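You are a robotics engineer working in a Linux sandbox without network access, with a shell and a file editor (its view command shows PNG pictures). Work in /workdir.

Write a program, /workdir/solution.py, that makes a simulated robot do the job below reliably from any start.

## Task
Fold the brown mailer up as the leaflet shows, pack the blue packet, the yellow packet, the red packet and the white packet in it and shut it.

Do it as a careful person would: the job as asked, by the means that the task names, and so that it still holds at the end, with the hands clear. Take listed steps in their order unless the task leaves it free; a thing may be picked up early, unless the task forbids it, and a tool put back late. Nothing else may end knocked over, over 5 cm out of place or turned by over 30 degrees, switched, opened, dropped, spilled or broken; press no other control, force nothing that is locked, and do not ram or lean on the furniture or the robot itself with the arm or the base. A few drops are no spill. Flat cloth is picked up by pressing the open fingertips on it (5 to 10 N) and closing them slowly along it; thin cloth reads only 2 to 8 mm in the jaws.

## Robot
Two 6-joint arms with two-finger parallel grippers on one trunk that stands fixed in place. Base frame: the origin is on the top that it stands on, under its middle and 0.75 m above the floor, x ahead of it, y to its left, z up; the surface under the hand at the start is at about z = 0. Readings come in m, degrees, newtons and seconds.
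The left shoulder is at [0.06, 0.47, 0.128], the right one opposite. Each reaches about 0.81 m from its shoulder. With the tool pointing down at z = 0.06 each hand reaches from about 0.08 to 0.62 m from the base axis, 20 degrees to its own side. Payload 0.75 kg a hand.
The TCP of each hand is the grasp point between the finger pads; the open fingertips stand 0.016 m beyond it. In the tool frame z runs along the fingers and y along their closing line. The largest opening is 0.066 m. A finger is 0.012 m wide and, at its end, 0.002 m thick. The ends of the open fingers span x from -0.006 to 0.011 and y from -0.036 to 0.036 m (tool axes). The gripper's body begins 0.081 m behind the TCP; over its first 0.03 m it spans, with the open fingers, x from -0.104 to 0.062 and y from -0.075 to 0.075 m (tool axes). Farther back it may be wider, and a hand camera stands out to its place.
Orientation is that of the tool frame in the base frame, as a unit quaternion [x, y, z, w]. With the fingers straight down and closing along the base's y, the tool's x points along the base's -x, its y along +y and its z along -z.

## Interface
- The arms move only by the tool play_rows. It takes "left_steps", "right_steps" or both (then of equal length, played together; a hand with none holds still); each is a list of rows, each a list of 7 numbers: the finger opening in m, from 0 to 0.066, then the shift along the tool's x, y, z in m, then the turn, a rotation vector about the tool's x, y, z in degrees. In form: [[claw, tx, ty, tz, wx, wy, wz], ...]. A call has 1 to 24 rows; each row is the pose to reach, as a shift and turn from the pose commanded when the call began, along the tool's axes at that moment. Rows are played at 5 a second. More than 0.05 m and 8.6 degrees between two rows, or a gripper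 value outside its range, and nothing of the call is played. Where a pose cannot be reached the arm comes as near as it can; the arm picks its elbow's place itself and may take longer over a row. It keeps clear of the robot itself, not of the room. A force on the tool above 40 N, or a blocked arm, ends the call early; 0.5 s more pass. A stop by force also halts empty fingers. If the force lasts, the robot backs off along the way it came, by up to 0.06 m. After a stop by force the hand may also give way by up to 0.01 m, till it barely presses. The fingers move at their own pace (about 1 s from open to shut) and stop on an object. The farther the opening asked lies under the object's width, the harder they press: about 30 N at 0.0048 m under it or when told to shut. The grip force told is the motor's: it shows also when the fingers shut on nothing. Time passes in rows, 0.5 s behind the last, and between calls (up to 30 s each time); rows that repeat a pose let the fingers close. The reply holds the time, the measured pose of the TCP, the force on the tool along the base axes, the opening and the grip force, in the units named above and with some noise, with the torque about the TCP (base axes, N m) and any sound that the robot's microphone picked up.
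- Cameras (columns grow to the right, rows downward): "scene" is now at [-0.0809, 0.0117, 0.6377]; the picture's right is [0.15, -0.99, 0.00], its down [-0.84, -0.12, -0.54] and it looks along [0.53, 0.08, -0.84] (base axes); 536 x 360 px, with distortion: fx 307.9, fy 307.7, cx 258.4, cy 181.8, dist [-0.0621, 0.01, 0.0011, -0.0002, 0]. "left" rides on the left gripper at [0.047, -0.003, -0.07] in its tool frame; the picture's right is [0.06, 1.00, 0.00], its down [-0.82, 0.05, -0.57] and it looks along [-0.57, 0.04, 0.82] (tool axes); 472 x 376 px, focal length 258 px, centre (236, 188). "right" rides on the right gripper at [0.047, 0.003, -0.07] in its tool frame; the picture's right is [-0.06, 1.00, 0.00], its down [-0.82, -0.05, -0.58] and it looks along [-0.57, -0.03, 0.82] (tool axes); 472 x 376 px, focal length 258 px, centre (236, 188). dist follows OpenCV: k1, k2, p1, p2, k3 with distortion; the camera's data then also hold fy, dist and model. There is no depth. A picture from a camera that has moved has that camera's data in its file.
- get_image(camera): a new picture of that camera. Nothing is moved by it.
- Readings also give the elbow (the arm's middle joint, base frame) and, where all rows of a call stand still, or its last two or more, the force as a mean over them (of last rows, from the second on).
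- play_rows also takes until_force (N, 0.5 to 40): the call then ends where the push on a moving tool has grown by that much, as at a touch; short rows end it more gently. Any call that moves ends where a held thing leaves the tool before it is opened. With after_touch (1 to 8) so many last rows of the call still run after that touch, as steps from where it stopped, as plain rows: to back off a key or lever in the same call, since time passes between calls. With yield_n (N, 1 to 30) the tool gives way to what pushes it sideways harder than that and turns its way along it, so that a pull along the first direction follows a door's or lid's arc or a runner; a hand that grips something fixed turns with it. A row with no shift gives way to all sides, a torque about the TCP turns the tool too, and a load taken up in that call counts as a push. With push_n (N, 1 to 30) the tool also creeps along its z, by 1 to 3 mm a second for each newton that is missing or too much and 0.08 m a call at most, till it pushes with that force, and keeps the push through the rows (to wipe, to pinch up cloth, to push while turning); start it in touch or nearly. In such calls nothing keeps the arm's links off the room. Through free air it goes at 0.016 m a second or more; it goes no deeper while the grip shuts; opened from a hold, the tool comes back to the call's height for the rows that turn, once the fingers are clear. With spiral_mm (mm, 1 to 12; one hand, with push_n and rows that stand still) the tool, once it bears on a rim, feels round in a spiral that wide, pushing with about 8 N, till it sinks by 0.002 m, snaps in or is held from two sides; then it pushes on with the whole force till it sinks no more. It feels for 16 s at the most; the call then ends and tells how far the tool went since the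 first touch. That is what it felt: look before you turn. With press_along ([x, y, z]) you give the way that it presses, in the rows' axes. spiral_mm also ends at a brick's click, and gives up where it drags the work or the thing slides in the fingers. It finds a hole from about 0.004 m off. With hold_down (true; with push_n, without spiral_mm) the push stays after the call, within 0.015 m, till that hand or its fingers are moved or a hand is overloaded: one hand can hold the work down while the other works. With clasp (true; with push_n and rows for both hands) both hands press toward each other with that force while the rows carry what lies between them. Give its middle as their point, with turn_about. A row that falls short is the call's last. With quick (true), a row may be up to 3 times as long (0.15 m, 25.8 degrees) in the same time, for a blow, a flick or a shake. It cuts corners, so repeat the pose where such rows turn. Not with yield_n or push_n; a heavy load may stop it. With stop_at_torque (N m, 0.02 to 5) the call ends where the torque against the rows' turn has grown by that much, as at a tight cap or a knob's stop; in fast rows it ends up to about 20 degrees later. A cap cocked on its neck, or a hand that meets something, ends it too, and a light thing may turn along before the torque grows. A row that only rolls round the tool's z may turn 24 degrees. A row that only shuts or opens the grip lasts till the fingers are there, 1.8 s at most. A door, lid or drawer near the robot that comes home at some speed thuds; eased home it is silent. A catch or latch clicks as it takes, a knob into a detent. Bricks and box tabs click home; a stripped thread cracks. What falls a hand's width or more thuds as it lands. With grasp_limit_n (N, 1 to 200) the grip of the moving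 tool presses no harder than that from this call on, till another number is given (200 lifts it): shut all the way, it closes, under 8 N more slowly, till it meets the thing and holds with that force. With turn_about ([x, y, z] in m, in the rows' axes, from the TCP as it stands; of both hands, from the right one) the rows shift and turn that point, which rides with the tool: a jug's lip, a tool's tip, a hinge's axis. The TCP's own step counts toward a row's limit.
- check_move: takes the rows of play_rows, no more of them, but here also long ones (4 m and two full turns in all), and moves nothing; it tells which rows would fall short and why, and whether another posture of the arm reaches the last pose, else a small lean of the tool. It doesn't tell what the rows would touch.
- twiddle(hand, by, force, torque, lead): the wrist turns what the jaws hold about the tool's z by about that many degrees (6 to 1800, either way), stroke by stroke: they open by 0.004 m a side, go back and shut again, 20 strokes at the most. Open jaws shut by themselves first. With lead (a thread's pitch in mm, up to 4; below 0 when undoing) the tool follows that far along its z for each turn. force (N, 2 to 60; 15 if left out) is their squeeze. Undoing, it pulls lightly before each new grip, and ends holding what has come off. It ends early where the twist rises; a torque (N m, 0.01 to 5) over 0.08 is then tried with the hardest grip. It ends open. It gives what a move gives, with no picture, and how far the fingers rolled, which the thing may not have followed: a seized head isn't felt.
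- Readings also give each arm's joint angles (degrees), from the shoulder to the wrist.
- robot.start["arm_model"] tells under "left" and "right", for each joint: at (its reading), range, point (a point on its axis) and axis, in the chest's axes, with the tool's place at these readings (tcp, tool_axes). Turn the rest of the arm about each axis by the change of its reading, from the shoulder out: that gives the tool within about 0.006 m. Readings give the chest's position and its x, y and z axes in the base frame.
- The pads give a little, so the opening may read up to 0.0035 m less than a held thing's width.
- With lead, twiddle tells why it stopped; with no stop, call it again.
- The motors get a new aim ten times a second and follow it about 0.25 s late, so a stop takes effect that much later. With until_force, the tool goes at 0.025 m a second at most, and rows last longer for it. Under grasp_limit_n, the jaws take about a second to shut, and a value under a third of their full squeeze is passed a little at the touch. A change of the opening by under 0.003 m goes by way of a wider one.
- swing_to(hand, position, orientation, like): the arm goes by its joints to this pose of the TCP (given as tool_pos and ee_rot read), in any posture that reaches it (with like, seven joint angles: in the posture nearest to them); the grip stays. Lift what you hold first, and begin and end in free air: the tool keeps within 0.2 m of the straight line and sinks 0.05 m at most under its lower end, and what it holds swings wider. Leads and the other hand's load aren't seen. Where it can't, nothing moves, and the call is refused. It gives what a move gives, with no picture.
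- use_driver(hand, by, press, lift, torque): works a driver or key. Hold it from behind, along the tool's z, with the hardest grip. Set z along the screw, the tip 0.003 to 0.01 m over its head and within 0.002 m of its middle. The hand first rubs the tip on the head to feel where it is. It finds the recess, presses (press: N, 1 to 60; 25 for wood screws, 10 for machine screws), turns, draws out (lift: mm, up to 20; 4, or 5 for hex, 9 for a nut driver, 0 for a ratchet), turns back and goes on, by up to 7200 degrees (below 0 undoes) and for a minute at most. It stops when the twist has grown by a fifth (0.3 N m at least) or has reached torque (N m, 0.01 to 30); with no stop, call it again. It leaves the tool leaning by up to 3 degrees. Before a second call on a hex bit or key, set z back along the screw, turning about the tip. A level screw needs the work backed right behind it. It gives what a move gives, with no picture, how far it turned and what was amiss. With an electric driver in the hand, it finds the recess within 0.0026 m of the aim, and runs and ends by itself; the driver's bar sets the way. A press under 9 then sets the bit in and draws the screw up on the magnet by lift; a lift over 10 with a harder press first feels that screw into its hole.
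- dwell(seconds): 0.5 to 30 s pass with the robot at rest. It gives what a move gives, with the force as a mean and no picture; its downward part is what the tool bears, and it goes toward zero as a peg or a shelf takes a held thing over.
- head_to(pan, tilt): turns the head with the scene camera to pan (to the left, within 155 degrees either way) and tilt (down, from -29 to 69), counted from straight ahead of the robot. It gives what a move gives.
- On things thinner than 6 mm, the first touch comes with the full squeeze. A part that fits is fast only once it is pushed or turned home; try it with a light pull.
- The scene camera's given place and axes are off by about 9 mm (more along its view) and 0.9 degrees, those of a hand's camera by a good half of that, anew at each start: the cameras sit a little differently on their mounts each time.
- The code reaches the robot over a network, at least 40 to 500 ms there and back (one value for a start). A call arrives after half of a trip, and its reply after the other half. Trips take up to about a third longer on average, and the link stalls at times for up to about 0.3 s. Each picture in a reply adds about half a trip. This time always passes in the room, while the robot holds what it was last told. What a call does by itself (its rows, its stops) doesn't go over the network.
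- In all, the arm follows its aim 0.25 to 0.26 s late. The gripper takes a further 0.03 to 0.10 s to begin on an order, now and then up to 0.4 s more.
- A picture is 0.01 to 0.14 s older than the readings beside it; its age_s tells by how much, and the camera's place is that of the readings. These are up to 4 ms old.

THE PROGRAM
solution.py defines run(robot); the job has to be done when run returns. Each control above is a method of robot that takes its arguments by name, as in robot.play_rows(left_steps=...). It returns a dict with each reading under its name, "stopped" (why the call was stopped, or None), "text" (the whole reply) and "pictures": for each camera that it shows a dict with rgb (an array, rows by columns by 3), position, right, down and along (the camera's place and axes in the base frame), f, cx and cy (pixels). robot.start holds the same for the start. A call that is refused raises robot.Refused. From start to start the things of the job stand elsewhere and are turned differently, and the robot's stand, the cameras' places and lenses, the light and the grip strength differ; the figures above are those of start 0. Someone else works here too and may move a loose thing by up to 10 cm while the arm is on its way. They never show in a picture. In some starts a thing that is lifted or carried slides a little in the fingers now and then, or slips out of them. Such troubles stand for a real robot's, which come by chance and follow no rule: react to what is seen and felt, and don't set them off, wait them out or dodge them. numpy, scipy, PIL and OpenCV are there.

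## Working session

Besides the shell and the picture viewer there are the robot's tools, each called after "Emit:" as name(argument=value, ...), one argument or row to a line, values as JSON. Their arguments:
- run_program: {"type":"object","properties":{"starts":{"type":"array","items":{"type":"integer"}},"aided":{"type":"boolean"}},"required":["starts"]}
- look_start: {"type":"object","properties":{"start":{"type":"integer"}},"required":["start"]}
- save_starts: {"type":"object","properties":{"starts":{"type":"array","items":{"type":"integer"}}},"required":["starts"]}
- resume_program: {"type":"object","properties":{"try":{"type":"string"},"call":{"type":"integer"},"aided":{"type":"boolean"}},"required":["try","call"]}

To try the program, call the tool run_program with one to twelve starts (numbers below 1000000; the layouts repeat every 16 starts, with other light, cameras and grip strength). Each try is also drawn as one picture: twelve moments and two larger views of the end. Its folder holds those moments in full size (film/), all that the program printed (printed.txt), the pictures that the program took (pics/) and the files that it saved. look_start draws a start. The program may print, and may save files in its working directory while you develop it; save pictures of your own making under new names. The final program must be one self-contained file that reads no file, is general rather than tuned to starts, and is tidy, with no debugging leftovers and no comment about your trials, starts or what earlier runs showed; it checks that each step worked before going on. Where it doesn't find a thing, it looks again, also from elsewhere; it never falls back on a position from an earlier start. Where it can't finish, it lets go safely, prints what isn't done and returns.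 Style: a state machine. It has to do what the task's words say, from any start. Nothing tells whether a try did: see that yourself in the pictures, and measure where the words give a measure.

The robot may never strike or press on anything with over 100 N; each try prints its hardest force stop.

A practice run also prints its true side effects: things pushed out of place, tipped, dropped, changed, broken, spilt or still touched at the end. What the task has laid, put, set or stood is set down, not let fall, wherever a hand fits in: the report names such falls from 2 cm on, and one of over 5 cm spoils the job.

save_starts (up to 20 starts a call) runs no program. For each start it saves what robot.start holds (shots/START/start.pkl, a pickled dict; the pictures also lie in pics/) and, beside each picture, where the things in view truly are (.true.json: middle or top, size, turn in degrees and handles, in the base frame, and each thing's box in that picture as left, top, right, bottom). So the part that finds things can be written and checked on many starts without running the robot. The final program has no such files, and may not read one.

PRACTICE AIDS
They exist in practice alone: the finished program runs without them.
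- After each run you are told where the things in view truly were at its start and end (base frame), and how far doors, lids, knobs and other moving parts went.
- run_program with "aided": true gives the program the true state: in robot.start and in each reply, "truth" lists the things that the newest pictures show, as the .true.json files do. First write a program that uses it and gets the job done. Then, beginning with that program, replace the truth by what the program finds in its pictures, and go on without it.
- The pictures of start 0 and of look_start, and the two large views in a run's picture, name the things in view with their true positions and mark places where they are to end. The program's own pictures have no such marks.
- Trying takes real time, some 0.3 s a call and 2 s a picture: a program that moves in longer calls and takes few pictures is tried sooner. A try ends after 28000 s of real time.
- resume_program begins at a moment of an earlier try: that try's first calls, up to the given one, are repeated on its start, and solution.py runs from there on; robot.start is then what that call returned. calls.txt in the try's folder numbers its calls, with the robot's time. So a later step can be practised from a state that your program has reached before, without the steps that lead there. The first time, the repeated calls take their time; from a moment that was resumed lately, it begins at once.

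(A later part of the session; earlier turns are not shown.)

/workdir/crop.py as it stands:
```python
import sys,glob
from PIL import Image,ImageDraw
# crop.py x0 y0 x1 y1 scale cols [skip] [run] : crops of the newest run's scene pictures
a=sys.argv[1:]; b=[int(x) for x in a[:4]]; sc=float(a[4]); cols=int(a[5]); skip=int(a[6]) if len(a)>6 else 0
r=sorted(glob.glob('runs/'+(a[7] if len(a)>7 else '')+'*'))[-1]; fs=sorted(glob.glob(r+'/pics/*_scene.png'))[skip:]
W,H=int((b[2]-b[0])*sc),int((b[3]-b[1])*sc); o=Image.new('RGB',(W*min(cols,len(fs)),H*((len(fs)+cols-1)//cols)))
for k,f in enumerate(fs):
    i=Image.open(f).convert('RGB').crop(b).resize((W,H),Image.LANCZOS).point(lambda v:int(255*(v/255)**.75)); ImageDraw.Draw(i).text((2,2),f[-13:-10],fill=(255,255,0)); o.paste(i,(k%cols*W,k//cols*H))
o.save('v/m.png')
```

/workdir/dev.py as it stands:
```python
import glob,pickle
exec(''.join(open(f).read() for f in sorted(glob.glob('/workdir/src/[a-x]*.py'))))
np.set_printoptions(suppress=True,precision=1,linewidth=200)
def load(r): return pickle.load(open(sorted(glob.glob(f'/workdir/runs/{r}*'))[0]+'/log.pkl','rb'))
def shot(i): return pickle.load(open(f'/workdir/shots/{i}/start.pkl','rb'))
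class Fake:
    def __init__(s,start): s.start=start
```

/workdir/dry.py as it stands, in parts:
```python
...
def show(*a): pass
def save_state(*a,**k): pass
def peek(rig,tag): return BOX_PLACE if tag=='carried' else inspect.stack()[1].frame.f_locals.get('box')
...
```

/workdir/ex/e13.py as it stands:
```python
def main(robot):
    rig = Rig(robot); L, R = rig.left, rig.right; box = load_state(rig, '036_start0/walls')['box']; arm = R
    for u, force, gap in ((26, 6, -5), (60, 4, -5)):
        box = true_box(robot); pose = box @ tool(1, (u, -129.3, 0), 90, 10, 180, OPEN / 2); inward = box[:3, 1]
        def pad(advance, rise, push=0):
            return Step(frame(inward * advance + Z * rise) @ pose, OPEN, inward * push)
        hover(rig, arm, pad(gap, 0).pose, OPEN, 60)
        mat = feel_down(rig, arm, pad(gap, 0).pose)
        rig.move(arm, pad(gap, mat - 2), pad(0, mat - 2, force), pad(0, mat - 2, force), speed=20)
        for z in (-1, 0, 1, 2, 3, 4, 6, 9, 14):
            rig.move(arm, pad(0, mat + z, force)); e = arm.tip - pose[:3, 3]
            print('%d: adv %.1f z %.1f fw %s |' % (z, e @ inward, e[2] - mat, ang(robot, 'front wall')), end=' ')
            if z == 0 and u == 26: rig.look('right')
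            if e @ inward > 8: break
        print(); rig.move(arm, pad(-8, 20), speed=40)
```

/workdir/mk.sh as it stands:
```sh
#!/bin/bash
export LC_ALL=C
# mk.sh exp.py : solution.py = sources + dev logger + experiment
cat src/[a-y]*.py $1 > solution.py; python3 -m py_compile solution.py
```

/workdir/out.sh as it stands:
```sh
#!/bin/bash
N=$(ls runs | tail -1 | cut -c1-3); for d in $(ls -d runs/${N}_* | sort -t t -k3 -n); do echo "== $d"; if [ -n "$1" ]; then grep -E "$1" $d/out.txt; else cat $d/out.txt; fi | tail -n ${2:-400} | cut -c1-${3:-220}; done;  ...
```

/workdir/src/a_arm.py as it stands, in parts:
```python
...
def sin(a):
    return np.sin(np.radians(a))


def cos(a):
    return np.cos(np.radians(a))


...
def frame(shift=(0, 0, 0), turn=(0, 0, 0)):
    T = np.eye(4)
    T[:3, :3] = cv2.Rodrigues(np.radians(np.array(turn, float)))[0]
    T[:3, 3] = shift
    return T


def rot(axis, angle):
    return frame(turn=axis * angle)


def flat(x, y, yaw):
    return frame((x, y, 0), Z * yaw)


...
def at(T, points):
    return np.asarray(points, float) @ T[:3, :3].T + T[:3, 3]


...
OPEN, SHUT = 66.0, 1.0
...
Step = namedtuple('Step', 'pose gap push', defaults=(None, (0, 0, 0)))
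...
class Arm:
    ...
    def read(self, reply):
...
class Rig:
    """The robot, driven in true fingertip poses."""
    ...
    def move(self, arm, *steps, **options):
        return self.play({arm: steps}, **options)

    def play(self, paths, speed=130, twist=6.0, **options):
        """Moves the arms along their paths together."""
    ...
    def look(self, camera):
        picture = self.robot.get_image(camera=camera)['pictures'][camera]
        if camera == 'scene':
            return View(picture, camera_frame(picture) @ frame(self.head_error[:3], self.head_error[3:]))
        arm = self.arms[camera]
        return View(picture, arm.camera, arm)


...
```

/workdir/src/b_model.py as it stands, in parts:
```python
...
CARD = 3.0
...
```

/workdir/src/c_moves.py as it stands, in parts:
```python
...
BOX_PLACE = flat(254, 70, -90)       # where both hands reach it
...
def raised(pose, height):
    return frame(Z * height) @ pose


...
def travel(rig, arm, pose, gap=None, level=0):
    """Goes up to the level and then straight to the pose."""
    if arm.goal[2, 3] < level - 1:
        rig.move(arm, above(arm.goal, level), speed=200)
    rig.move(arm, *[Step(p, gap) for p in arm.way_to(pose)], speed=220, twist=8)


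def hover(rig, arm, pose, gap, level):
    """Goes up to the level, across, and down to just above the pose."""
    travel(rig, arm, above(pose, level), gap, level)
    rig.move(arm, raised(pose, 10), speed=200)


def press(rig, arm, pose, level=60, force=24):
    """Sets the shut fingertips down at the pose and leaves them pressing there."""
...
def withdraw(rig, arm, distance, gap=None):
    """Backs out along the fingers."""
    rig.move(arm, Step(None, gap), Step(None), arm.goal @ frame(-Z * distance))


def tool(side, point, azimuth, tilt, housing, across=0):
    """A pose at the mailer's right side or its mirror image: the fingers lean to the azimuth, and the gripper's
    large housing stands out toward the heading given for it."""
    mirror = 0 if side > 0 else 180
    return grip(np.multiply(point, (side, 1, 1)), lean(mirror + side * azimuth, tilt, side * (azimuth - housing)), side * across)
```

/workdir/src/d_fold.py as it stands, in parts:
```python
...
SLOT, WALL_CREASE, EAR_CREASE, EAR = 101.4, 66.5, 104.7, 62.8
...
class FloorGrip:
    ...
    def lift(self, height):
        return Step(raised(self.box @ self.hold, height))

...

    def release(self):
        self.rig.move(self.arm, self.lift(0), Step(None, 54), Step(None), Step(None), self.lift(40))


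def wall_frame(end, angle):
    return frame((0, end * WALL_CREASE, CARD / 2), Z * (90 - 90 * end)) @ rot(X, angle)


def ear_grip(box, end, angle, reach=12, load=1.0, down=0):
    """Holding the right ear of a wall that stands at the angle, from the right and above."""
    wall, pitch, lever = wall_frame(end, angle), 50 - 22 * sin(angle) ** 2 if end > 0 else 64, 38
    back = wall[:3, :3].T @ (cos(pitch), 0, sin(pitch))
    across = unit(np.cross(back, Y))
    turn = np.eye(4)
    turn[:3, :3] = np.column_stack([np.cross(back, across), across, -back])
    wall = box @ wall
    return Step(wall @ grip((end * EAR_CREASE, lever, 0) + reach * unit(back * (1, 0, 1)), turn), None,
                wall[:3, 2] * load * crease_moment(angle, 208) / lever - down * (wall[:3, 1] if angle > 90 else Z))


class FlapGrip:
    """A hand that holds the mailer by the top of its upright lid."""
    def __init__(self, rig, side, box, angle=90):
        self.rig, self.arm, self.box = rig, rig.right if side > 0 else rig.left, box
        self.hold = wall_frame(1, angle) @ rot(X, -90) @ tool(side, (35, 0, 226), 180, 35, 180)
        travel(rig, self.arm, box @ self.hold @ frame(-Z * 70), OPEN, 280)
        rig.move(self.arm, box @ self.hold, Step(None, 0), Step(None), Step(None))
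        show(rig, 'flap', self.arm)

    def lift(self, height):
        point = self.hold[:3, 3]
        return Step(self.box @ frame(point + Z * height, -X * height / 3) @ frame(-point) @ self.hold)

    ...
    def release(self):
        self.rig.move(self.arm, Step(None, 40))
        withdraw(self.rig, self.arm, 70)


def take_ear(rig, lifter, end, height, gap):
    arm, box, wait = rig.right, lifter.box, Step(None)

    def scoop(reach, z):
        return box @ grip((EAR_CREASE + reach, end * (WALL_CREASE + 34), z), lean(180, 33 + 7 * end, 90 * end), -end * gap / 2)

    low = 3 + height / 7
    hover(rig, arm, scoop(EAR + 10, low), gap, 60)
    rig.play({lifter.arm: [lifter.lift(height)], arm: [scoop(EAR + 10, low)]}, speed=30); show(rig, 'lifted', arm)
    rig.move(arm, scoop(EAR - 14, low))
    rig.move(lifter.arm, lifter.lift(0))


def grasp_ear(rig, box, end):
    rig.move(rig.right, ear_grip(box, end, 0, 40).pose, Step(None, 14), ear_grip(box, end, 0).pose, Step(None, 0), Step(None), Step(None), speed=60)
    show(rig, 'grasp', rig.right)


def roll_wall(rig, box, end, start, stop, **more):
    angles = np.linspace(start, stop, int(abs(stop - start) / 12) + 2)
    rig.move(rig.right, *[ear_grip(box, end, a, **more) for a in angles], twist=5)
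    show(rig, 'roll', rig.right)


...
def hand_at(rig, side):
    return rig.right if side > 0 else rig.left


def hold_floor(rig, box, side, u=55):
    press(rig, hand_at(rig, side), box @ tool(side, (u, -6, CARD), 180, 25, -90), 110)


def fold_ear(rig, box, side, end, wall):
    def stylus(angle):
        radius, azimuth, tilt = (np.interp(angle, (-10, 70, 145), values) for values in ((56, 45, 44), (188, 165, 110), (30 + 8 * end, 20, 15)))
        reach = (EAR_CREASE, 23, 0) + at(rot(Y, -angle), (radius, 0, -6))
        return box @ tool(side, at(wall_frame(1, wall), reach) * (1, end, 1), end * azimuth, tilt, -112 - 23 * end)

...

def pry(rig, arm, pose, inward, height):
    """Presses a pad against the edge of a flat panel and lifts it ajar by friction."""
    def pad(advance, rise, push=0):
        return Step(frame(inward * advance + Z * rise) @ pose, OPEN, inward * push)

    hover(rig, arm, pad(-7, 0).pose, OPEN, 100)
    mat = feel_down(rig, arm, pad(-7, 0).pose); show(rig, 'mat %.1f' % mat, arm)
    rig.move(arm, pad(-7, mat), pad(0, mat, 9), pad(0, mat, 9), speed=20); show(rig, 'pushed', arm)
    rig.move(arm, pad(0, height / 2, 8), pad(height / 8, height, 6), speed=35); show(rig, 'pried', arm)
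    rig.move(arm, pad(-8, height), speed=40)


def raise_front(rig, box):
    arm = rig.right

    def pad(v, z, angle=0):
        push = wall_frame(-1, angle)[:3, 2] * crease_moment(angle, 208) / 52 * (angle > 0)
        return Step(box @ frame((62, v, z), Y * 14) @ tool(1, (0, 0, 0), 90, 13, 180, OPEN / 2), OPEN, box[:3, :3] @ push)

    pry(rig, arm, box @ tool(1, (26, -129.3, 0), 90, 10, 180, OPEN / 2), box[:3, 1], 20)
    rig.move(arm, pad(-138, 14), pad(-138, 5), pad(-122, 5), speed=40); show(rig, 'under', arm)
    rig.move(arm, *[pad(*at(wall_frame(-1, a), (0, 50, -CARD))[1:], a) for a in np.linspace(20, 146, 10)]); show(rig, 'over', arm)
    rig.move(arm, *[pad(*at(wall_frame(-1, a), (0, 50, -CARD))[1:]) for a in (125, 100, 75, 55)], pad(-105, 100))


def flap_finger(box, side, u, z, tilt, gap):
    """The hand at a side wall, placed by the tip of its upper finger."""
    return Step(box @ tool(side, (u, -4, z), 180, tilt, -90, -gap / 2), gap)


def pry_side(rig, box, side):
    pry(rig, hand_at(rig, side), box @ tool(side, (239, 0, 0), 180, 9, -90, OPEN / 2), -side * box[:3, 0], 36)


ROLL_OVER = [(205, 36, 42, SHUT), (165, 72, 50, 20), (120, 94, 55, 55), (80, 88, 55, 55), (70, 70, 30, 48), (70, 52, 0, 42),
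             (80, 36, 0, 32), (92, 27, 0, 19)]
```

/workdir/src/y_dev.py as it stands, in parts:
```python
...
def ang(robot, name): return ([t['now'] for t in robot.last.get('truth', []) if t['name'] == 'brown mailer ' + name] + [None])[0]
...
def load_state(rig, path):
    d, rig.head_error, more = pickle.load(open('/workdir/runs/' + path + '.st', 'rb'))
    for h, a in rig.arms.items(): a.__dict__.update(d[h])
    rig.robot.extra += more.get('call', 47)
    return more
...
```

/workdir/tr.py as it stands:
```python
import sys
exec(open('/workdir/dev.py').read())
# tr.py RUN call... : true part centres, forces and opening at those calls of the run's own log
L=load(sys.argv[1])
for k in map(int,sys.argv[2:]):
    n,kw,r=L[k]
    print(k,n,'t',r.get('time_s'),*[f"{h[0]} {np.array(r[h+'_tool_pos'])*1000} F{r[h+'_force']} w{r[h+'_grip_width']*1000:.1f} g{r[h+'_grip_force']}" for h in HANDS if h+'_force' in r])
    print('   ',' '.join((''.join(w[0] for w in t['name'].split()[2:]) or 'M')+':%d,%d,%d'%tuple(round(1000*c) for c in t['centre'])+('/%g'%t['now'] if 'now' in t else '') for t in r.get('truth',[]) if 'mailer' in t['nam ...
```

Emit:
resume_program(
  try="036_start0",
  call=73,
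  aided=true,
)

```text
start 0: the program ran to its end; ended at 162 s after 35 calls; force stops 0; side effects: sample box is still touched; picture: runs/038_start0/film.png
truly, at the start (base frame, m): brown mailer middle [0.141, 0.218, 0.002], turned -96.0 degrees; blue packet middle [0.536, 0.188, 0.008], turned -158.0 degrees; brown mailer inside top [0.145, 0.217, 0.003], turned -96.0 degrees; yellow packet middle [0.277, -0.032, 0.008], turned -87.0 degrees; red packet middle [0.482, 0.345, 0.008], turned 49.0 degrees; white packet middle [0.112, -0.126, 0.008], turned -33.0 degrees; leaflet middle [0.494, -0.56, 0.133], turned -90.0 degrees; large grey hook middle [0.301, -0.376, 0.005], turned -10.0 degrees; brown mailer left back ear middle [0.251, 0.342, 0.002], turned to 0.0 degrees (shut 90.0, open 0.0); brown mailer left lid wing middle [0.348, 0.319, 0.002], turned to 0.0 degrees (shut 90.0, open 0.0); brown mailer left wall top middle [0.158, 0.392, 0.002], turned to 0.0 degrees (shut 90.0, open 0.0); brown mailer left outer wall middle [0.155, 0.357, 0.002], turned to 0.0 degrees (shut 90.0, open 0.0); brown mailer left inner wall middle [0.162, 0.426, 0.002], turned to 0.0 degrees (shut 90.0, open 0.0); white neck cover middle [0.275, -0.26, 0.007], turned -78.0 degrees; brown mailer back wall middle [0.239, 0.208, 0.002], turned to -0.0 degrees (shut 90.0, open 0.0); brown mailer lid middle [0.335, 0.199, 0.002], turned to -0.0 degrees (shut 90.0, open 0.0)
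truly, at the end (base frame, m): brown mailer middle [0.253, 0.067, 0.002], turned -89.0 degrees; brown mailer inside top [0.257, 0.067, 0.003], turned -89.0 degrees; yellow packet middle [0.385, -0.276, 0.008], turned -88.0 degrees; red packet middle [0.482, 0.345, 0.008], turned 49.0 degrees; white packet middle [0.196, -0.307, 0.016], turned 180.0 degrees; brown mailer front wall middle [0.156, 0.065, 0.002], turned to 0.7 degrees (shut 90.0, open 0.0); brown mailer left outer wall middle [0.251, 0.207, 0.002], turned to 0.3 degrees (shut 90.0, open 0.0); brown mailer back wall middle [0.33, 0.068, 0.031], turned to 70.6 degrees (shut 90.0, open 0.0); brown mailer right front ear middle [0.159, -0.069, 0.002], turned to 1.0 degrees (shut 90.0, open 0.0); brown mailer left wall top middle [0.251, 0.242, 0.002], turned to 0.2 degrees (shut 90.0, open 0.0); brown mailer left front ear middle [0.155, 0.2, 0.002], turned to 0.8 degrees (shut 90.0, open 0.0); brown mailer right outer wall middle [0.255, -0.073, 0.002], turned to 0.2 degrees (shut 90.0, open 0.0); brown mailer lid middle [0.362, 0.069, 0.122], turned to 0.3 degrees (shut 90.0, open 0.0); brown mailer left inner wall middle [0.25, 0.276, 0.002], turned to 0.1 degrees (shut 90.0, open 0.0); brown mailer left lid wing middle [0.36, 0.189, 0.124], turned to 0.6 degrees (shut 90.0, open 0.0); brown mailer right wall top middle [0.256, -0.108, 0.002], turned to 0.2 degrees (shut 90.0, open 0.0)
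truly, parts that move: brown mailer left back ear turns from 90 (shut) to 0 (open) degrees: 0 at the start, -1.3 to 0 on the way, -1.3 at the end; brown mailer left lid wing turns from 90 (shut) to 0 (open) degrees: 0 at the start, 0 to 0.7 on the way, 0.6 at the end; brown mailer left wall top turns from 90 (shut) to 0 (open) degrees: 0 at the start, 0 to 0.2 on the way, 0.2 at the end; brown mailer left outer wall turns from 90 (shut) to 0 (open) degrees: 0 at the start, 0 to 0.3 on the way, 0.3 at the end; brown mailer left inner wall turns from 90 (shut) to 0 (open) degrees: 0 at the start, 0 to 0.1 on the way, 0.1 at the end; brown mailer back wall turns from 90 (shut) to 0 (open) degrees: -0 at the start, -0 to 70.6 on the way, 70.6 at the end; brown mailer lid turns from 90 (shut) to 0 (open) degrees: -0 at the start, -0 to 0.3 on the way, 0.3 at the end; brown mailer front wall turns from 90 (shut) to 0 (open) degrees: 0.2 at the start, 0.2 to 4.6 on the way, 0.7 at the end
```

```bash
cd /workdir && ./out.sh "" 9 400
```

```text
== runs/038_start0
-1: adv 0.7 z 0.1 fw 0.2 | 0: adv 0.8 z 0.3 fw 0.3 | 1: adv 1.0 z 1.0 fw 1.1 | 2: adv 1.1 z 2.1 fw 1.9 | 3: adv 1.3 z 2.7 fw 2.4 | 4: adv 1.2 z 3.5 fw 3.2 | 6: adv 1.3 z 4.9 fw 4.5 | 9: adv 21.4 z 10.4 fw 0.5 | 
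-1: adv 0.0 z 0.9 fw 0.9 | 0: adv 0.4 z 1.5 fw 1.4 | 1: adv 0.4 z 1.8 fw 1.6 | 2: adv 0.5 z 2.0 fw 1.8 | 3: adv 0.5 z 2.8 fw 2.7 | 4: adv 0.4 z 4.1 fw 3.8 | 6: adv 0.6 z 5.1 fw 4.6 | 9: adv 10.3 z 9.7 fw 0.7 | 
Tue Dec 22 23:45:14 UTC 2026
```

```bash
cd /workdir && sed -i 's/((26, 6, -5), (60, 4, -5))/((30, 10, -5), (30, 6, -5))/; s/for z in (-1, 0, 1, 2, 3, 4, 6, 9, 14)/for z in ((0, 2, 4, 5, 6, 7, 8, 9, 10, 12, 14, 17) if force == 10 else (0, 3, 6, 7, 8, 9, 10, 12))/' ex/e13.py; ./mk.sh ex/e13.py
```

```text
(no output)
```

Emit:
resume_program(
  try="036_start0",
  call=73,
  aided=true,
)

```text
start 0: the program ran to its end; ended at 163 s after 35 calls; force stops 0; side effects: sample box is still touched; picture: runs/039_start0/film.png
truly, at the start (base frame, m): brown mailer middle [0.141, 0.218, 0.002], turned -96.0 degrees; blue packet middle [0.536, 0.188, 0.008], turned -158.0 degrees; brown mailer inside top [0.145, 0.217, 0.003], turned -96.0 degrees; yellow packet middle [0.277, -0.032, 0.008], turned -87.0 degrees; red packet middle [0.482, 0.345, 0.008], turned 49.0 degrees; white packet middle [0.112, -0.126, 0.008], turned -33.0 degrees; leaflet middle [0.494, -0.56, 0.133], turned -90.0 degrees; large grey hook middle [0.301, -0.376, 0.005], turned -10.0 degrees; brown mailer left back ear middle [0.251, 0.342, 0.002], turned to 0.0 degrees (shut 90.0, open 0.0); brown mailer left lid wing middle [0.348, 0.319, 0.002], turned to 0.0 degrees (shut 90.0, open 0.0); brown mailer left wall top middle [0.158, 0.392, 0.002], turned to 0.0 degrees (shut 90.0, open 0.0); brown mailer left outer wall middle [0.155, 0.357, 0.002], turned to 0.0 degrees (shut 90.0, open 0.0); brown mailer left inner wall middle [0.162, 0.426, 0.002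], turned to 0.0 degrees (shut 90.0, open 0.0); white neck cover middle [0.275, -0.26, 0.007], turned -78.0 degrees; brown mailer back wall middle [0.239, 0.208, 0.002], turned to -0.0 degrees (shut 90.0, open 0.0); brown mailer lid middle [0.335, 0.199, 0.002], turned to -0.0 degrees (shut 90.0, open 0.0)
truly, at the end (base frame, m): brown mailer middle [0.254, 0.067, 0.002], turned -89.0 degrees; brown mailer inside top [0.258, 0.067, 0.003], turned -89.0 degrees; yellow packet middle [0.385, -0.276, 0.008], turned -88.0 degrees; red packet middle [0.482, 0.345, 0.008], turned 49.0 degrees; white packet middle [0.196, -0.307, 0.016], turned 180.0 degrees; brown mailer front wall middle [0.157, 0.065, 0.002], turned to 0.9 degrees (shut 90.0, open 0.0); brown mailer left outer wall middle [0.251, 0.207, 0.002], turned to 0.3 degrees (shut 90.0, open 0.0); brown mailer back wall middle [0.332, 0.069, 0.031], turned to 70.4 degrees (shut 90.0, open 0.0); brown mailer left wall top middle [0.25, 0.242, 0.002], turned to 0.2 degrees (shut 90.0, open 0.0); brown mailer right front ear middle [0.161, -0.07, 0.003], turned to 1.0 degrees (shut 90.0, open 0.0); brown mailer left front ear middle [0.155, 0.199, 0.002], turned to 0.8 degrees (shut 90.0, open 0.0); brown mailer lid middle [0.364, 0.069, 0.122], turned to 0.3 degrees (shut 90.0, open 0.0); brown mailer left inner wall middle [0.25, 0.276, 0.002], turned to 0.1 degrees (shut 90.0, open 0.0); brown mailer left lid wing middle [0.361, 0.19, 0.124], turned to 0.6 degrees (shut 90.0, open 0.0); brown mailer right outer wall middle [0.258, -0.073, 0.002], turned to 0.2 degrees (shut 90.0, open 0.0); brown mailer right wall top middle [0.259, -0.108, 0.002], turned to 0.2 degrees (shut 90.0, open 0.0)
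truly, parts that move: brown mailer left back ear turns from 90 (shut) to 0 (open) degrees: 0 at the start, -1.3 to 0 on the way, -1.2 at the end; brown mailer left lid wing turns from 90 (shut) to 0 (open) degrees: 0 at the start, 0 to 0.7 on the way, 0.6 at the end; brown mailer left wall top turns from 90 (shut) to 0 (open) degrees: 0 at the start, 0 to 0.2 on the way, 0.2 at the end; brown mailer left outer wall turns from 90 (shut) to 0 (open) degrees: 0 at the start, 0 to 0.3 on the way, 0.3 at the end; brown mailer left inner wall turns from 90 (shut) to 0 (open) degrees: 0 at the start, 0 to 0.1 on the way, 0.1 at the end; brown mailer back wall turns from 90 (shut) to 0 (open) degrees: -0 at the start, -0 to 70.6 on the way, 70.4 at the end; brown mailer lid turns from 90 (shut) to 0 (open) degrees: -0 at the start, -0 to 0.3 on the way, 0.3 at the end; brown mailer front wall turns from 90 (shut) to 0 (open) degrees: 0.2 at the start, 0 to 10.1 on the way, 0.9 at the end
```

```bash
cd /workdir && ./out.sh "" 9 500
```

```text
== runs/039_start0
0: adv 1.1 z 1.0 fw 1.2 | 2: adv 1.3 z 2.3 fw 2.2 | 4: adv 1.4 z 3.2 fw 2.7 | 5: adv 1.6 z 3.7 fw 3.5 | 6: adv 1.6 z 5.4 fw 4.9 | 7: adv 1.7 z 5.7 fw 5.2 | 8: adv 1.6 z 6.2 fw 5.5 | 9: adv 2.0 z 7.9 fw 7.1 | 10: adv 2.4 z 8.9 fw 8.1 | 12: adv 2.7 z 9.4 fw 8.5 | 14: adv 3.3 z 11.1 fw 10.1 | 17: adv 41.0 z 18.0 fw 0.0 | 
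0: adv 1.4 z 0.9 fw 0.7 | 3: adv 1.5 z 2.5 fw 2.3 | 6: adv 1.7 z 4.0 fw 3.5 | 7: adv 1.8 z 5.2 fw 4.2 | 8: adv 28.8 z 9.1 fw 0.9 | 
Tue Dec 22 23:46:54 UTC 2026
```

```bash
cd /workdir
python3 - <<'E'
s=open('src/d_fold.py').read()
a=s.index("        point = self.hold[:3, 3]"); b=s.index("    def release(self):\n        self.rig.move(self.arm, Step(None, 40))")
s=s[:a]+'''        """Tips the mailer over the edge on this hand's side, so that the other side rises."""
        edge = self.side * 240 * X
        return Step(self.box @ frame(edge, Y * self.side * height / 6) @ frame(-edge) @ self.hold)

    def carry(self, goal):
        self.rig.move(self.arm, raised(self.box @ self.hold, 12), raised(goal @ self.hold, 12), goal @ self.hold, speed=90, twist=3)
        self.box = goal

'''+s[b:]
s=s.replace("self.rig, self.arm, self.box = rig, rig.right if side > 0 else rig.left, box","self.rig, self.arm, self.side, self.box = rig, hand_at(rig, side), side, box")
s=s.replace("back = wall[:3, :3].T @ (cos(pitch), 0, sin(pitch))","back = wall_frame(end, angle if end > 0 else 22)[:3, :3].T @ (cos(pitch), 0, sin(pitch))")
a=s.index("def pry("); b=s.index("def raise_front"); s=s[:a]+s[b:]
a=s.index("def pry_side("); b=s.index("ROLL_OVER ="); s=s[:a]+'''def get_under_side(rig, lifter, side):
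    arm = hand_at(rig, side)
    outside, under = (lifter.box @ tool(side, (u, -4, 8), 180, 38, -90, OPEN / 2) for u in (252, 220))
    hover(rig, arm, outside, OPEN, 110)
    rig.play({lifter.arm: [lifter.lift(27)], arm: [outside]}, speed=30); show(rig, 'lifted', arm)
    rig.move(arm, under)


'''+s[b:]
s=s.replace("    rig.move(arm, scoop(EAR - 14, low))\n    rig.move(lifter.arm, lifter.lift(0))\n","    rig.move(arm, scoop(EAR - 14, low))\n")
s=s.replace("""    pry(rig, arm, box @ tool(1, (26, -129.3, 0), 90, 10, 180, OPEN / 2), box[:3, 1], 20)
    rig.move(arm, pad(-138, 14), pad(-138, 5), pad(-122, 5), speed=40)""","""    hover(rig, arm, pad(-136, 8).pose, OPEN, 90)
    rig.move(arm, pad(-136, 8), pad(-116, 8), speed=40)""").replace("np.linspace(20, 146, 10)","np.linspace(30, 146, 10)")
open('src/d_fold.py','w').write(s)
E
cat > ex/e12.py <<'E'
def main(robot):
    rig = Rig(robot); L, R = rig.left, rig.right; st = load_state(rig, '030_start0/carried')
    g = FlapGrip.__new__(FlapGrip); g.rig, g.arm, g.box, g.hold, g.side = rig, L, flat(245, 70, -90), st['hold'], -1; g.carry(BOX_PLACE); box = g.box
    take_ear(rig, g, -1, 32, OPEN); g.release(); box = peek(rig, 'scooped')
    press(rig, L, box @ tool(-1, (35, 15, CARD), 180, 25, -90), 110); box = peek(rig, 'held'); grasp_ear(rig, box, -1)
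    roll_wall(rig, box, -1, 0, 58); roll_wall(rig, box, -1, 58, 28, load=0); withdraw(rig, R, 75, 24); peek(rig, 'ajar')
    raise_front(rig, box)
    box = peek(rig, 'walls'); save_state(rig, 'walls', box=box)
    if (ang(robot, 'front wall') or 90) < 50: return
    for side in (1, -1):
        hold_floor(rig, box, -side)
        for end in (-1, 1): fold_ear(rig, box, side, end, 71); peek(rig, 'ear')
        a = hand_at(rig, -side); withdraw(rig, a, 110); rig.move(a, box @ tool(-side, (200, 0, 120), 180, 20, -90))
    box = peek(rig, 'ears'); save_state(rig, 'ears', box=box)
E
./mk.sh ex/e12.py; python3 dry.py ex/e12.py
```

```text
[('grasp_ear', 739), ('main', 5)] {'right pole': 52}
[('roll_wall', 745), ('main', 6)] {'right pole': 52}
[('travel', 614), ('hover', 619), ('raise_front', 782), ('main', 7)] {'right pole': 52}
[('hover', 620), ('raise_front', 782), ('main', 7)] {'right pole': 52}
[('raise_front', 783), ('main', 7)] {'right pole': 52}
[('fold_ear', 771), ('main', 12)] {'right leaflet': 5, 'hands': 20}
[('fold_ear', 771), ('main', 12)] {'hands': 20}
```

Emit:
resume_program(
  try="030_start0",
  call=47,
  aided=true,
)

```text
start 0: the program ran to its end; ended at 148 s after 30 calls; force stops 0; side effects: sample box is still touched; picture: runs/040_start0/film.png
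truly, at the start (base frame, m): brown mailer middle [0.141, 0.218, 0.002], turned -96.0 degrees; blue packet middle [0.536, 0.188, 0.008], turned -158.0 degrees; brown mailer inside top [0.145, 0.217, 0.003], turned -96.0 degrees; yellow packet middle [0.277, -0.032, 0.008], turned -87.0 degrees; red packet middle [0.482, 0.345, 0.008], turned 49.0 degrees; white packet middle [0.112, -0.126, 0.008], turned -33.0 degrees; leaflet middle [0.494, -0.56, 0.133], turned -90.0 degrees; large grey hook middle [0.301, -0.376, 0.005], turned -10.0 degrees; brown mailer left back ear middle [0.251, 0.342, 0.002], turned to 0.0 degrees (shut 90.0, open 0.0); brown mailer left lid wing middle [0.348, 0.319, 0.002], turned to 0.0 degrees (shut 90.0, open 0.0); brown mailer left wall top middle [0.158, 0.392, 0.002], turned to 0.0 degrees (shut 90.0, open 0.0); brown mailer left outer wall middle [0.155, 0.357, 0.002], turned to 0.0 degrees (shut 90.0, open 0.0); brown mailer left inner wall middle [0.162, 0.426, 0.002], turned to 0.0 degrees (shut 90.0, open 0.0); white neck cover middle [0.275, -0.26, 0.007], turned -78.0 degrees; brown mailer back wall middle [0.239, 0.208, 0.002], turned to -0.0 degrees (shut 90.0, open 0.0); brown mailer lid middle [0.335, 0.199, 0.002], turned to -0.0 degrees (shut 90.0, open 0.0)
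truly, at the end (base frame, m): brown mailer middle [0.256, 0.083, 0.002], turned -89.0 degrees; brown mailer inside top [0.26, 0.083, 0.003], turned -89.0 degrees; yellow packet middle [0.385, -0.276, 0.008], turned -88.0 degrees; red packet middle [0.482, 0.345, 0.008], turned 49.0 degrees; white packet middle [0.196, -0.307, 0.016], turned 180.0 degrees; brown mailer back wall middle [0.334, 0.084, 0.031], turned to 68.8 degrees (shut 90.0, open 0.0); brown mailer left outer wall middle [0.253, 0.223, 0.002], turned to 0.7 degrees (shut 90.0, open 0.0); brown mailer front wall middle [0.169, 0.081, 0.025], turned to 47.5 degrees (shut 90.0, open 0.0); brown mailer left back ear middle [0.332, 0.219, 0.029], turned to -1.3 degrees (shut 90.0, open 0.0); brown mailer right front ear middle [0.185, -0.048, 0.035], turned to 34.6 degrees (shut 90.0, open 0.0); brown mailer left front ear middle [0.167, 0.216, 0.024], turned to 1.1 degrees (shut 90.0, open 0.0); brown mailer left wall top middle [0.253, 0.257, 0.002], turned to 0.6 degrees (shut 90.0, open 0.0); brown mailer lid middle [0.369, 0.085, 0.121], turned to 0.5 degrees (shut 90.0, open 0.0); brown mailer left inner wall middle [0.252, 0.292, 0.003], turned to 0.4 degrees (shut 90.0, open 0.0); brown mailer left lid wing middle [0.366, 0.206, 0.123], turned to 0.6 degrees (shut 90.0, open 0.0); brown mailer right outer wall middle [0.259, -0.057, 0.002], turned to 0.1 degrees (shut 90.0, open 0.0)
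truly, parts that move: brown mailer left back ear turns from 90 (shut) to 0 (open) degrees: 0 at the start, -1.3 to 0 on the way, -1.3 at the end; brown mailer left lid wing turns from 90 (shut) to 0 (open) degrees: 0 at the start, 0 to 0.7 on the way, 0.6 at the end; brown mailer left wall top turns from 90 (shut) to 0 (open) degrees: 0 at the start, 0 to 0.6 on the way, 0.6 at the end; brown mailer left outer wall turns from 90 (shut) to 0 (open) degrees: 0 at the start, 0 to 0.8 on the way, 0.7 at the end; brown mailer left inner wall turns from 90 (shut) to 0 (open) degrees: 0 at the start, 0 to 0.4 on the way, 0.4 at the end; brown mailer back wall turns from 90 (shut) to 0 (open) degrees: -0 at the start, -0 to 74 on the way, 68.8 at the end; brown mailer lid turns from 90 (shut) to 0 (open) degrees: -0 at the start, -0 to 0.6 on the way, 0.5 at the end; brown mailer tuck flap turns from 90 (shut) to 0 (open) degrees: -0.7 at the start, -0.7 to 0.5 on the way, -0.4 at the end
```

```bash
cd /workdir && ./out.sh;  python3 crop.py 200 50 480 290 1.1 3 2; python3 tr.py 040 5 | tail -1
```

```text
== runs/040_start0
4 lifted r e[-0.9 -0.4 -2.6] F[2.1 3.  4.4] w65.9 M257,70,22/-89/6 fw=1 llw=0.7 rfe=1.1 tf=-0.6
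8 scooped M254,83,6/-90/3 fw=1 l=0.6 llw=0.7 rfe=4
15 held M255,83,2/-90/0 bw=69.4 fw=1 l=0.6 lbe=-1.3 lfe=1.1 low=0.8 lwt=0.6 rfe=12.3
16 grasp r e[ 0.9 -2.6 -3.8] F[ -1.5 -14.6   8.4] w1.9 M255,83,2/-90/0 bw=69.4 l=0.6 lbe=-1.3 lfe=1.1 low=0.8 lwt=0.6 rfe=63.2
17 roll r e[-3.3 -3.5 -2.4] F[-12.3 -17.7   1.6] w1.9 M255,83,2/-89/0 bw=69.3 fw=57.1 l=0.6 lbe=-1.3 lfe=1.1 low=0.8 lwt=0.6 rfe=64.1
18 roll r e[-0.8 -3.2 -3.6] F[ 4.7  8.7 -6.3] w1.9 M255,83,2/-89/0 bw=69.3 fw=27.5 l=0.6 lbe=-1.3 lfe=1.1 low=0.8 lwt=0.6 rfe=63.7
20 ajar M255,83,2/-89/0 bw=69.3 fw=26.3 l=0.6 lbe=-1.3 lfe=1.1 low=0.7 lwt=0.6 rfe=34.8
23 under r e[-0.6  1.2 -1.2] F[ -2.1 -12.4   1.4] w65.9 M255,83,2/-89/0 bw=69.3 fw=26.3 l=0.6 lbe=-1.3 lfe=1.1 low=0.7 lwt=0.6 rfe=34.7
24 over r e[-37.9  10.6  -2.5] F[-16.7 -11.6   7.5] w65.9 M255,83,2/-89/0 bw=69.3 fw=93.5 l=0.6 lbe=-1.3 lfe=1.1 low=0.7 lwt=0.6 rfe=34.6
26 walls M256,83,2/-89/0 bw=68.8 fw=47.5 lbe=-1.3 lfe=1.1 llw=0.6 low=0.7 lwt=0.6 rfe=34.6
STATE walls call 77
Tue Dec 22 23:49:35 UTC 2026
    M:258,71,22 rfe:162,-64,30/1.5 tf:384,92,237/-0.6 row:258,-68,35/0.1 rwt:258,-103,38/0.2 l:359,83,149/0.2 fw:160,70,17/1 llw:359,204,139/0.7 riw:259,-137,41/0 rbe:333,-60,67/-0.1
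```

```bash
cd /workdir
cat >> src/d_fold.py <<'E'


def hold_front(rig, box, angle):
    def astride(a, push=0):
        return Step(box @ frame((0, -WALL_CREASE, CARD / 2), X * (90 - a)) @ tool(-1, (60, 0, 26), 180, 20, 180), None, -Z * push)

    arm = rig.left
    travel(rig, arm, astride(angle).pose @ frame(-Z * 70), 50, 110)
    rig.move(arm, astride(angle), Step(None, 0), Step(None), Step(None))
    rig.move(arm, *[astride(a, 4 + (a - angle) / (91 - angle) * 9) for a in np.linspace(angle, 91, 4)], twist=4)
    show(rig, 'front held', arm)


def roll_side(rig, box, side):
    arm = hand_at(rig, side)
    path = [(220, 8, 38, SHUT)] + ROLL_OVER
    for k, p in enumerate(path):
        rig.move(arm, flap_finger(box, side, *p), speed=80, twist=4)
        if k > 1: show(rig, 'side', arm)
        if k in (3, 4, 6, 8): rig.look('scene')
E
cat > ex/e14.py <<'E'
def main(robot):
    rig = Rig(robot); L, R = rig.left, rig.right; box = load_state(rig, '040_start0/walls')['box']
    for side in (1, -1):
        hold_floor(rig, box, -side)
        for end in (-1, 1): fold_ear(rig, box, side, end, 69 if end > 0 else 50); peek(rig, 'ear')
        a = hand_at(rig, -side); withdraw(rig, a, 110); rig.move(a, box @ tool(-side, (200, 0, 120), 180, 20, -90))
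    box = peek(rig, 'ears'); save_state(rig, 'ears', box=box)
    g = FlapGrip(rig, -1, box, 67); get_under_side(rig, g, 1); g.release(); box = peek(rig, 'under'); save_state(rig, 'under', box=box)
    hold_front(rig, box, 45); box = peek(rig, 'held'); save_state(rig, 'held', box=box)
    roll_side(rig, box, 1)
E
./mk.sh ex/e14.py; python3 dry.py ex/e14.py; python3 - <<'E'
exec(open('/workdir/plan.py').read())
for a in (-26,0,40,90,146): print(a,at(wall_frame(1,50),(EAR_CREASE,23,0)+at(rot(Y,-a),(50,0,-6))))
E
```

```text
[('fold_ear', 771), ('main', 5)] {'right leaflet': -2, 'hands': 19}
[('fold_ear', 771), ('main', 5)] {'hands': 19}
[('__init__', 709), ('main', 8)] {'left leaflet': -2}
[('hover', 620), ('get_under_side', 796), ('main', 8)] {'right limit': array([ 45.,   2., 134.,  65.,  28., 170.]), 'right jump': array([ 45.,   2., 134.,  65.,  28., 170.])}
[('get_under_side', 797), ('main', 8)] {'left leaflet': -1, 'right limit': array([ 45.,   3., 135.,  67.,  27., 168.])}
[('get_under_side', 798), ('main', 8)] {'right limit': array([ 50.,   7., 130.,  67.,  25., 171.])}
[('release', 722), ('main', 8)] {'left leaflet': 4}
[('withdraw', 635), ('release', 723), ('main', 8)] {'left leaflet': 4}
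[('travel', 614), ('hold_front', 810), ('main', 9)] {'left jump': array([-83., -20., 140.,  46.,  38., -18.])}
[('roll_side', 820), ('main', 10)] {'right limit': array([ 49.,   7., 131.,  69.,  25., 169.])}
[('roll_side', 820), ('main', 10)] {'right limit': array([  58.,   14.,  115.,   66.,   23., -178.]), 'right jump': array([  58.,   14.,  115.,   66.,   23., -178.])}
[('roll_side', 820), ('main', 10)] {'hands': 17}
[('roll_side', 820), ('main', 10)] {'hands': 20}
-26 [147.  102.2   1.6]
0 [154.7  85.9  15.3]
40 [146.9  60.2  36.8]
90 [110.7  43.   51.3]
146 [66.6 56.1 40.3]
```

```bash
cd /workdir && ls && wc -l src/*.py ex/*.py *.py
```

```text
__pycache__
an1.py
an10.py
an11.py
an2.py
an3.py
an4.py
an5.py
an6.py
an7.py
an8.py
an9.py
base.py
crop.py
dev.py
dry.py
end.sh
ex
geo.py
last.sh
mk.sh
mont.py
out.sh
pics
plan.py
plot.py
pnp.pkl
runs
shots
solution.py
src
start0
tr.py
txt.py
v
vis.py
   299 src/a_arm.py
    42 src/b_model.py
   221 src/bb_view.py
    80 src/c_moves.py
   180 src/d_fold.py
    25 src/e_pack.py
    61 src/y_dev.py
    25 ex/e1.py
    14 ex/e10.py
    12 ex/e11.py
    14 ex/e12.py
    15 ex/e13.py
    10 ex/e14.py
    39 ex/e2.py
    10 ex/e3.py
    18 ex/e4.py
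    20 ex/e5.py
    18 ex/e6.py
    13 ex/e7.py
    17 ex/e8.py
    12 ex/e9.py
    20 an1.py
    11 an10.py
     9 an11.py
    25 an2.py
    29 an3.py
    22 an4.py
    15 an5.py
    13 an6.py
    18 an7.py
    21 an8.py
    19 an9.py
    86 base.py
     9 crop.py
     7 dev.py
    28 dry.py
    27 geo.py
    12 mont.py
    35 plan.py
    14 plot.py
   918 solution.py
     8 tr.py
     5 txt.py
    41 vis.py
  2537 total
```

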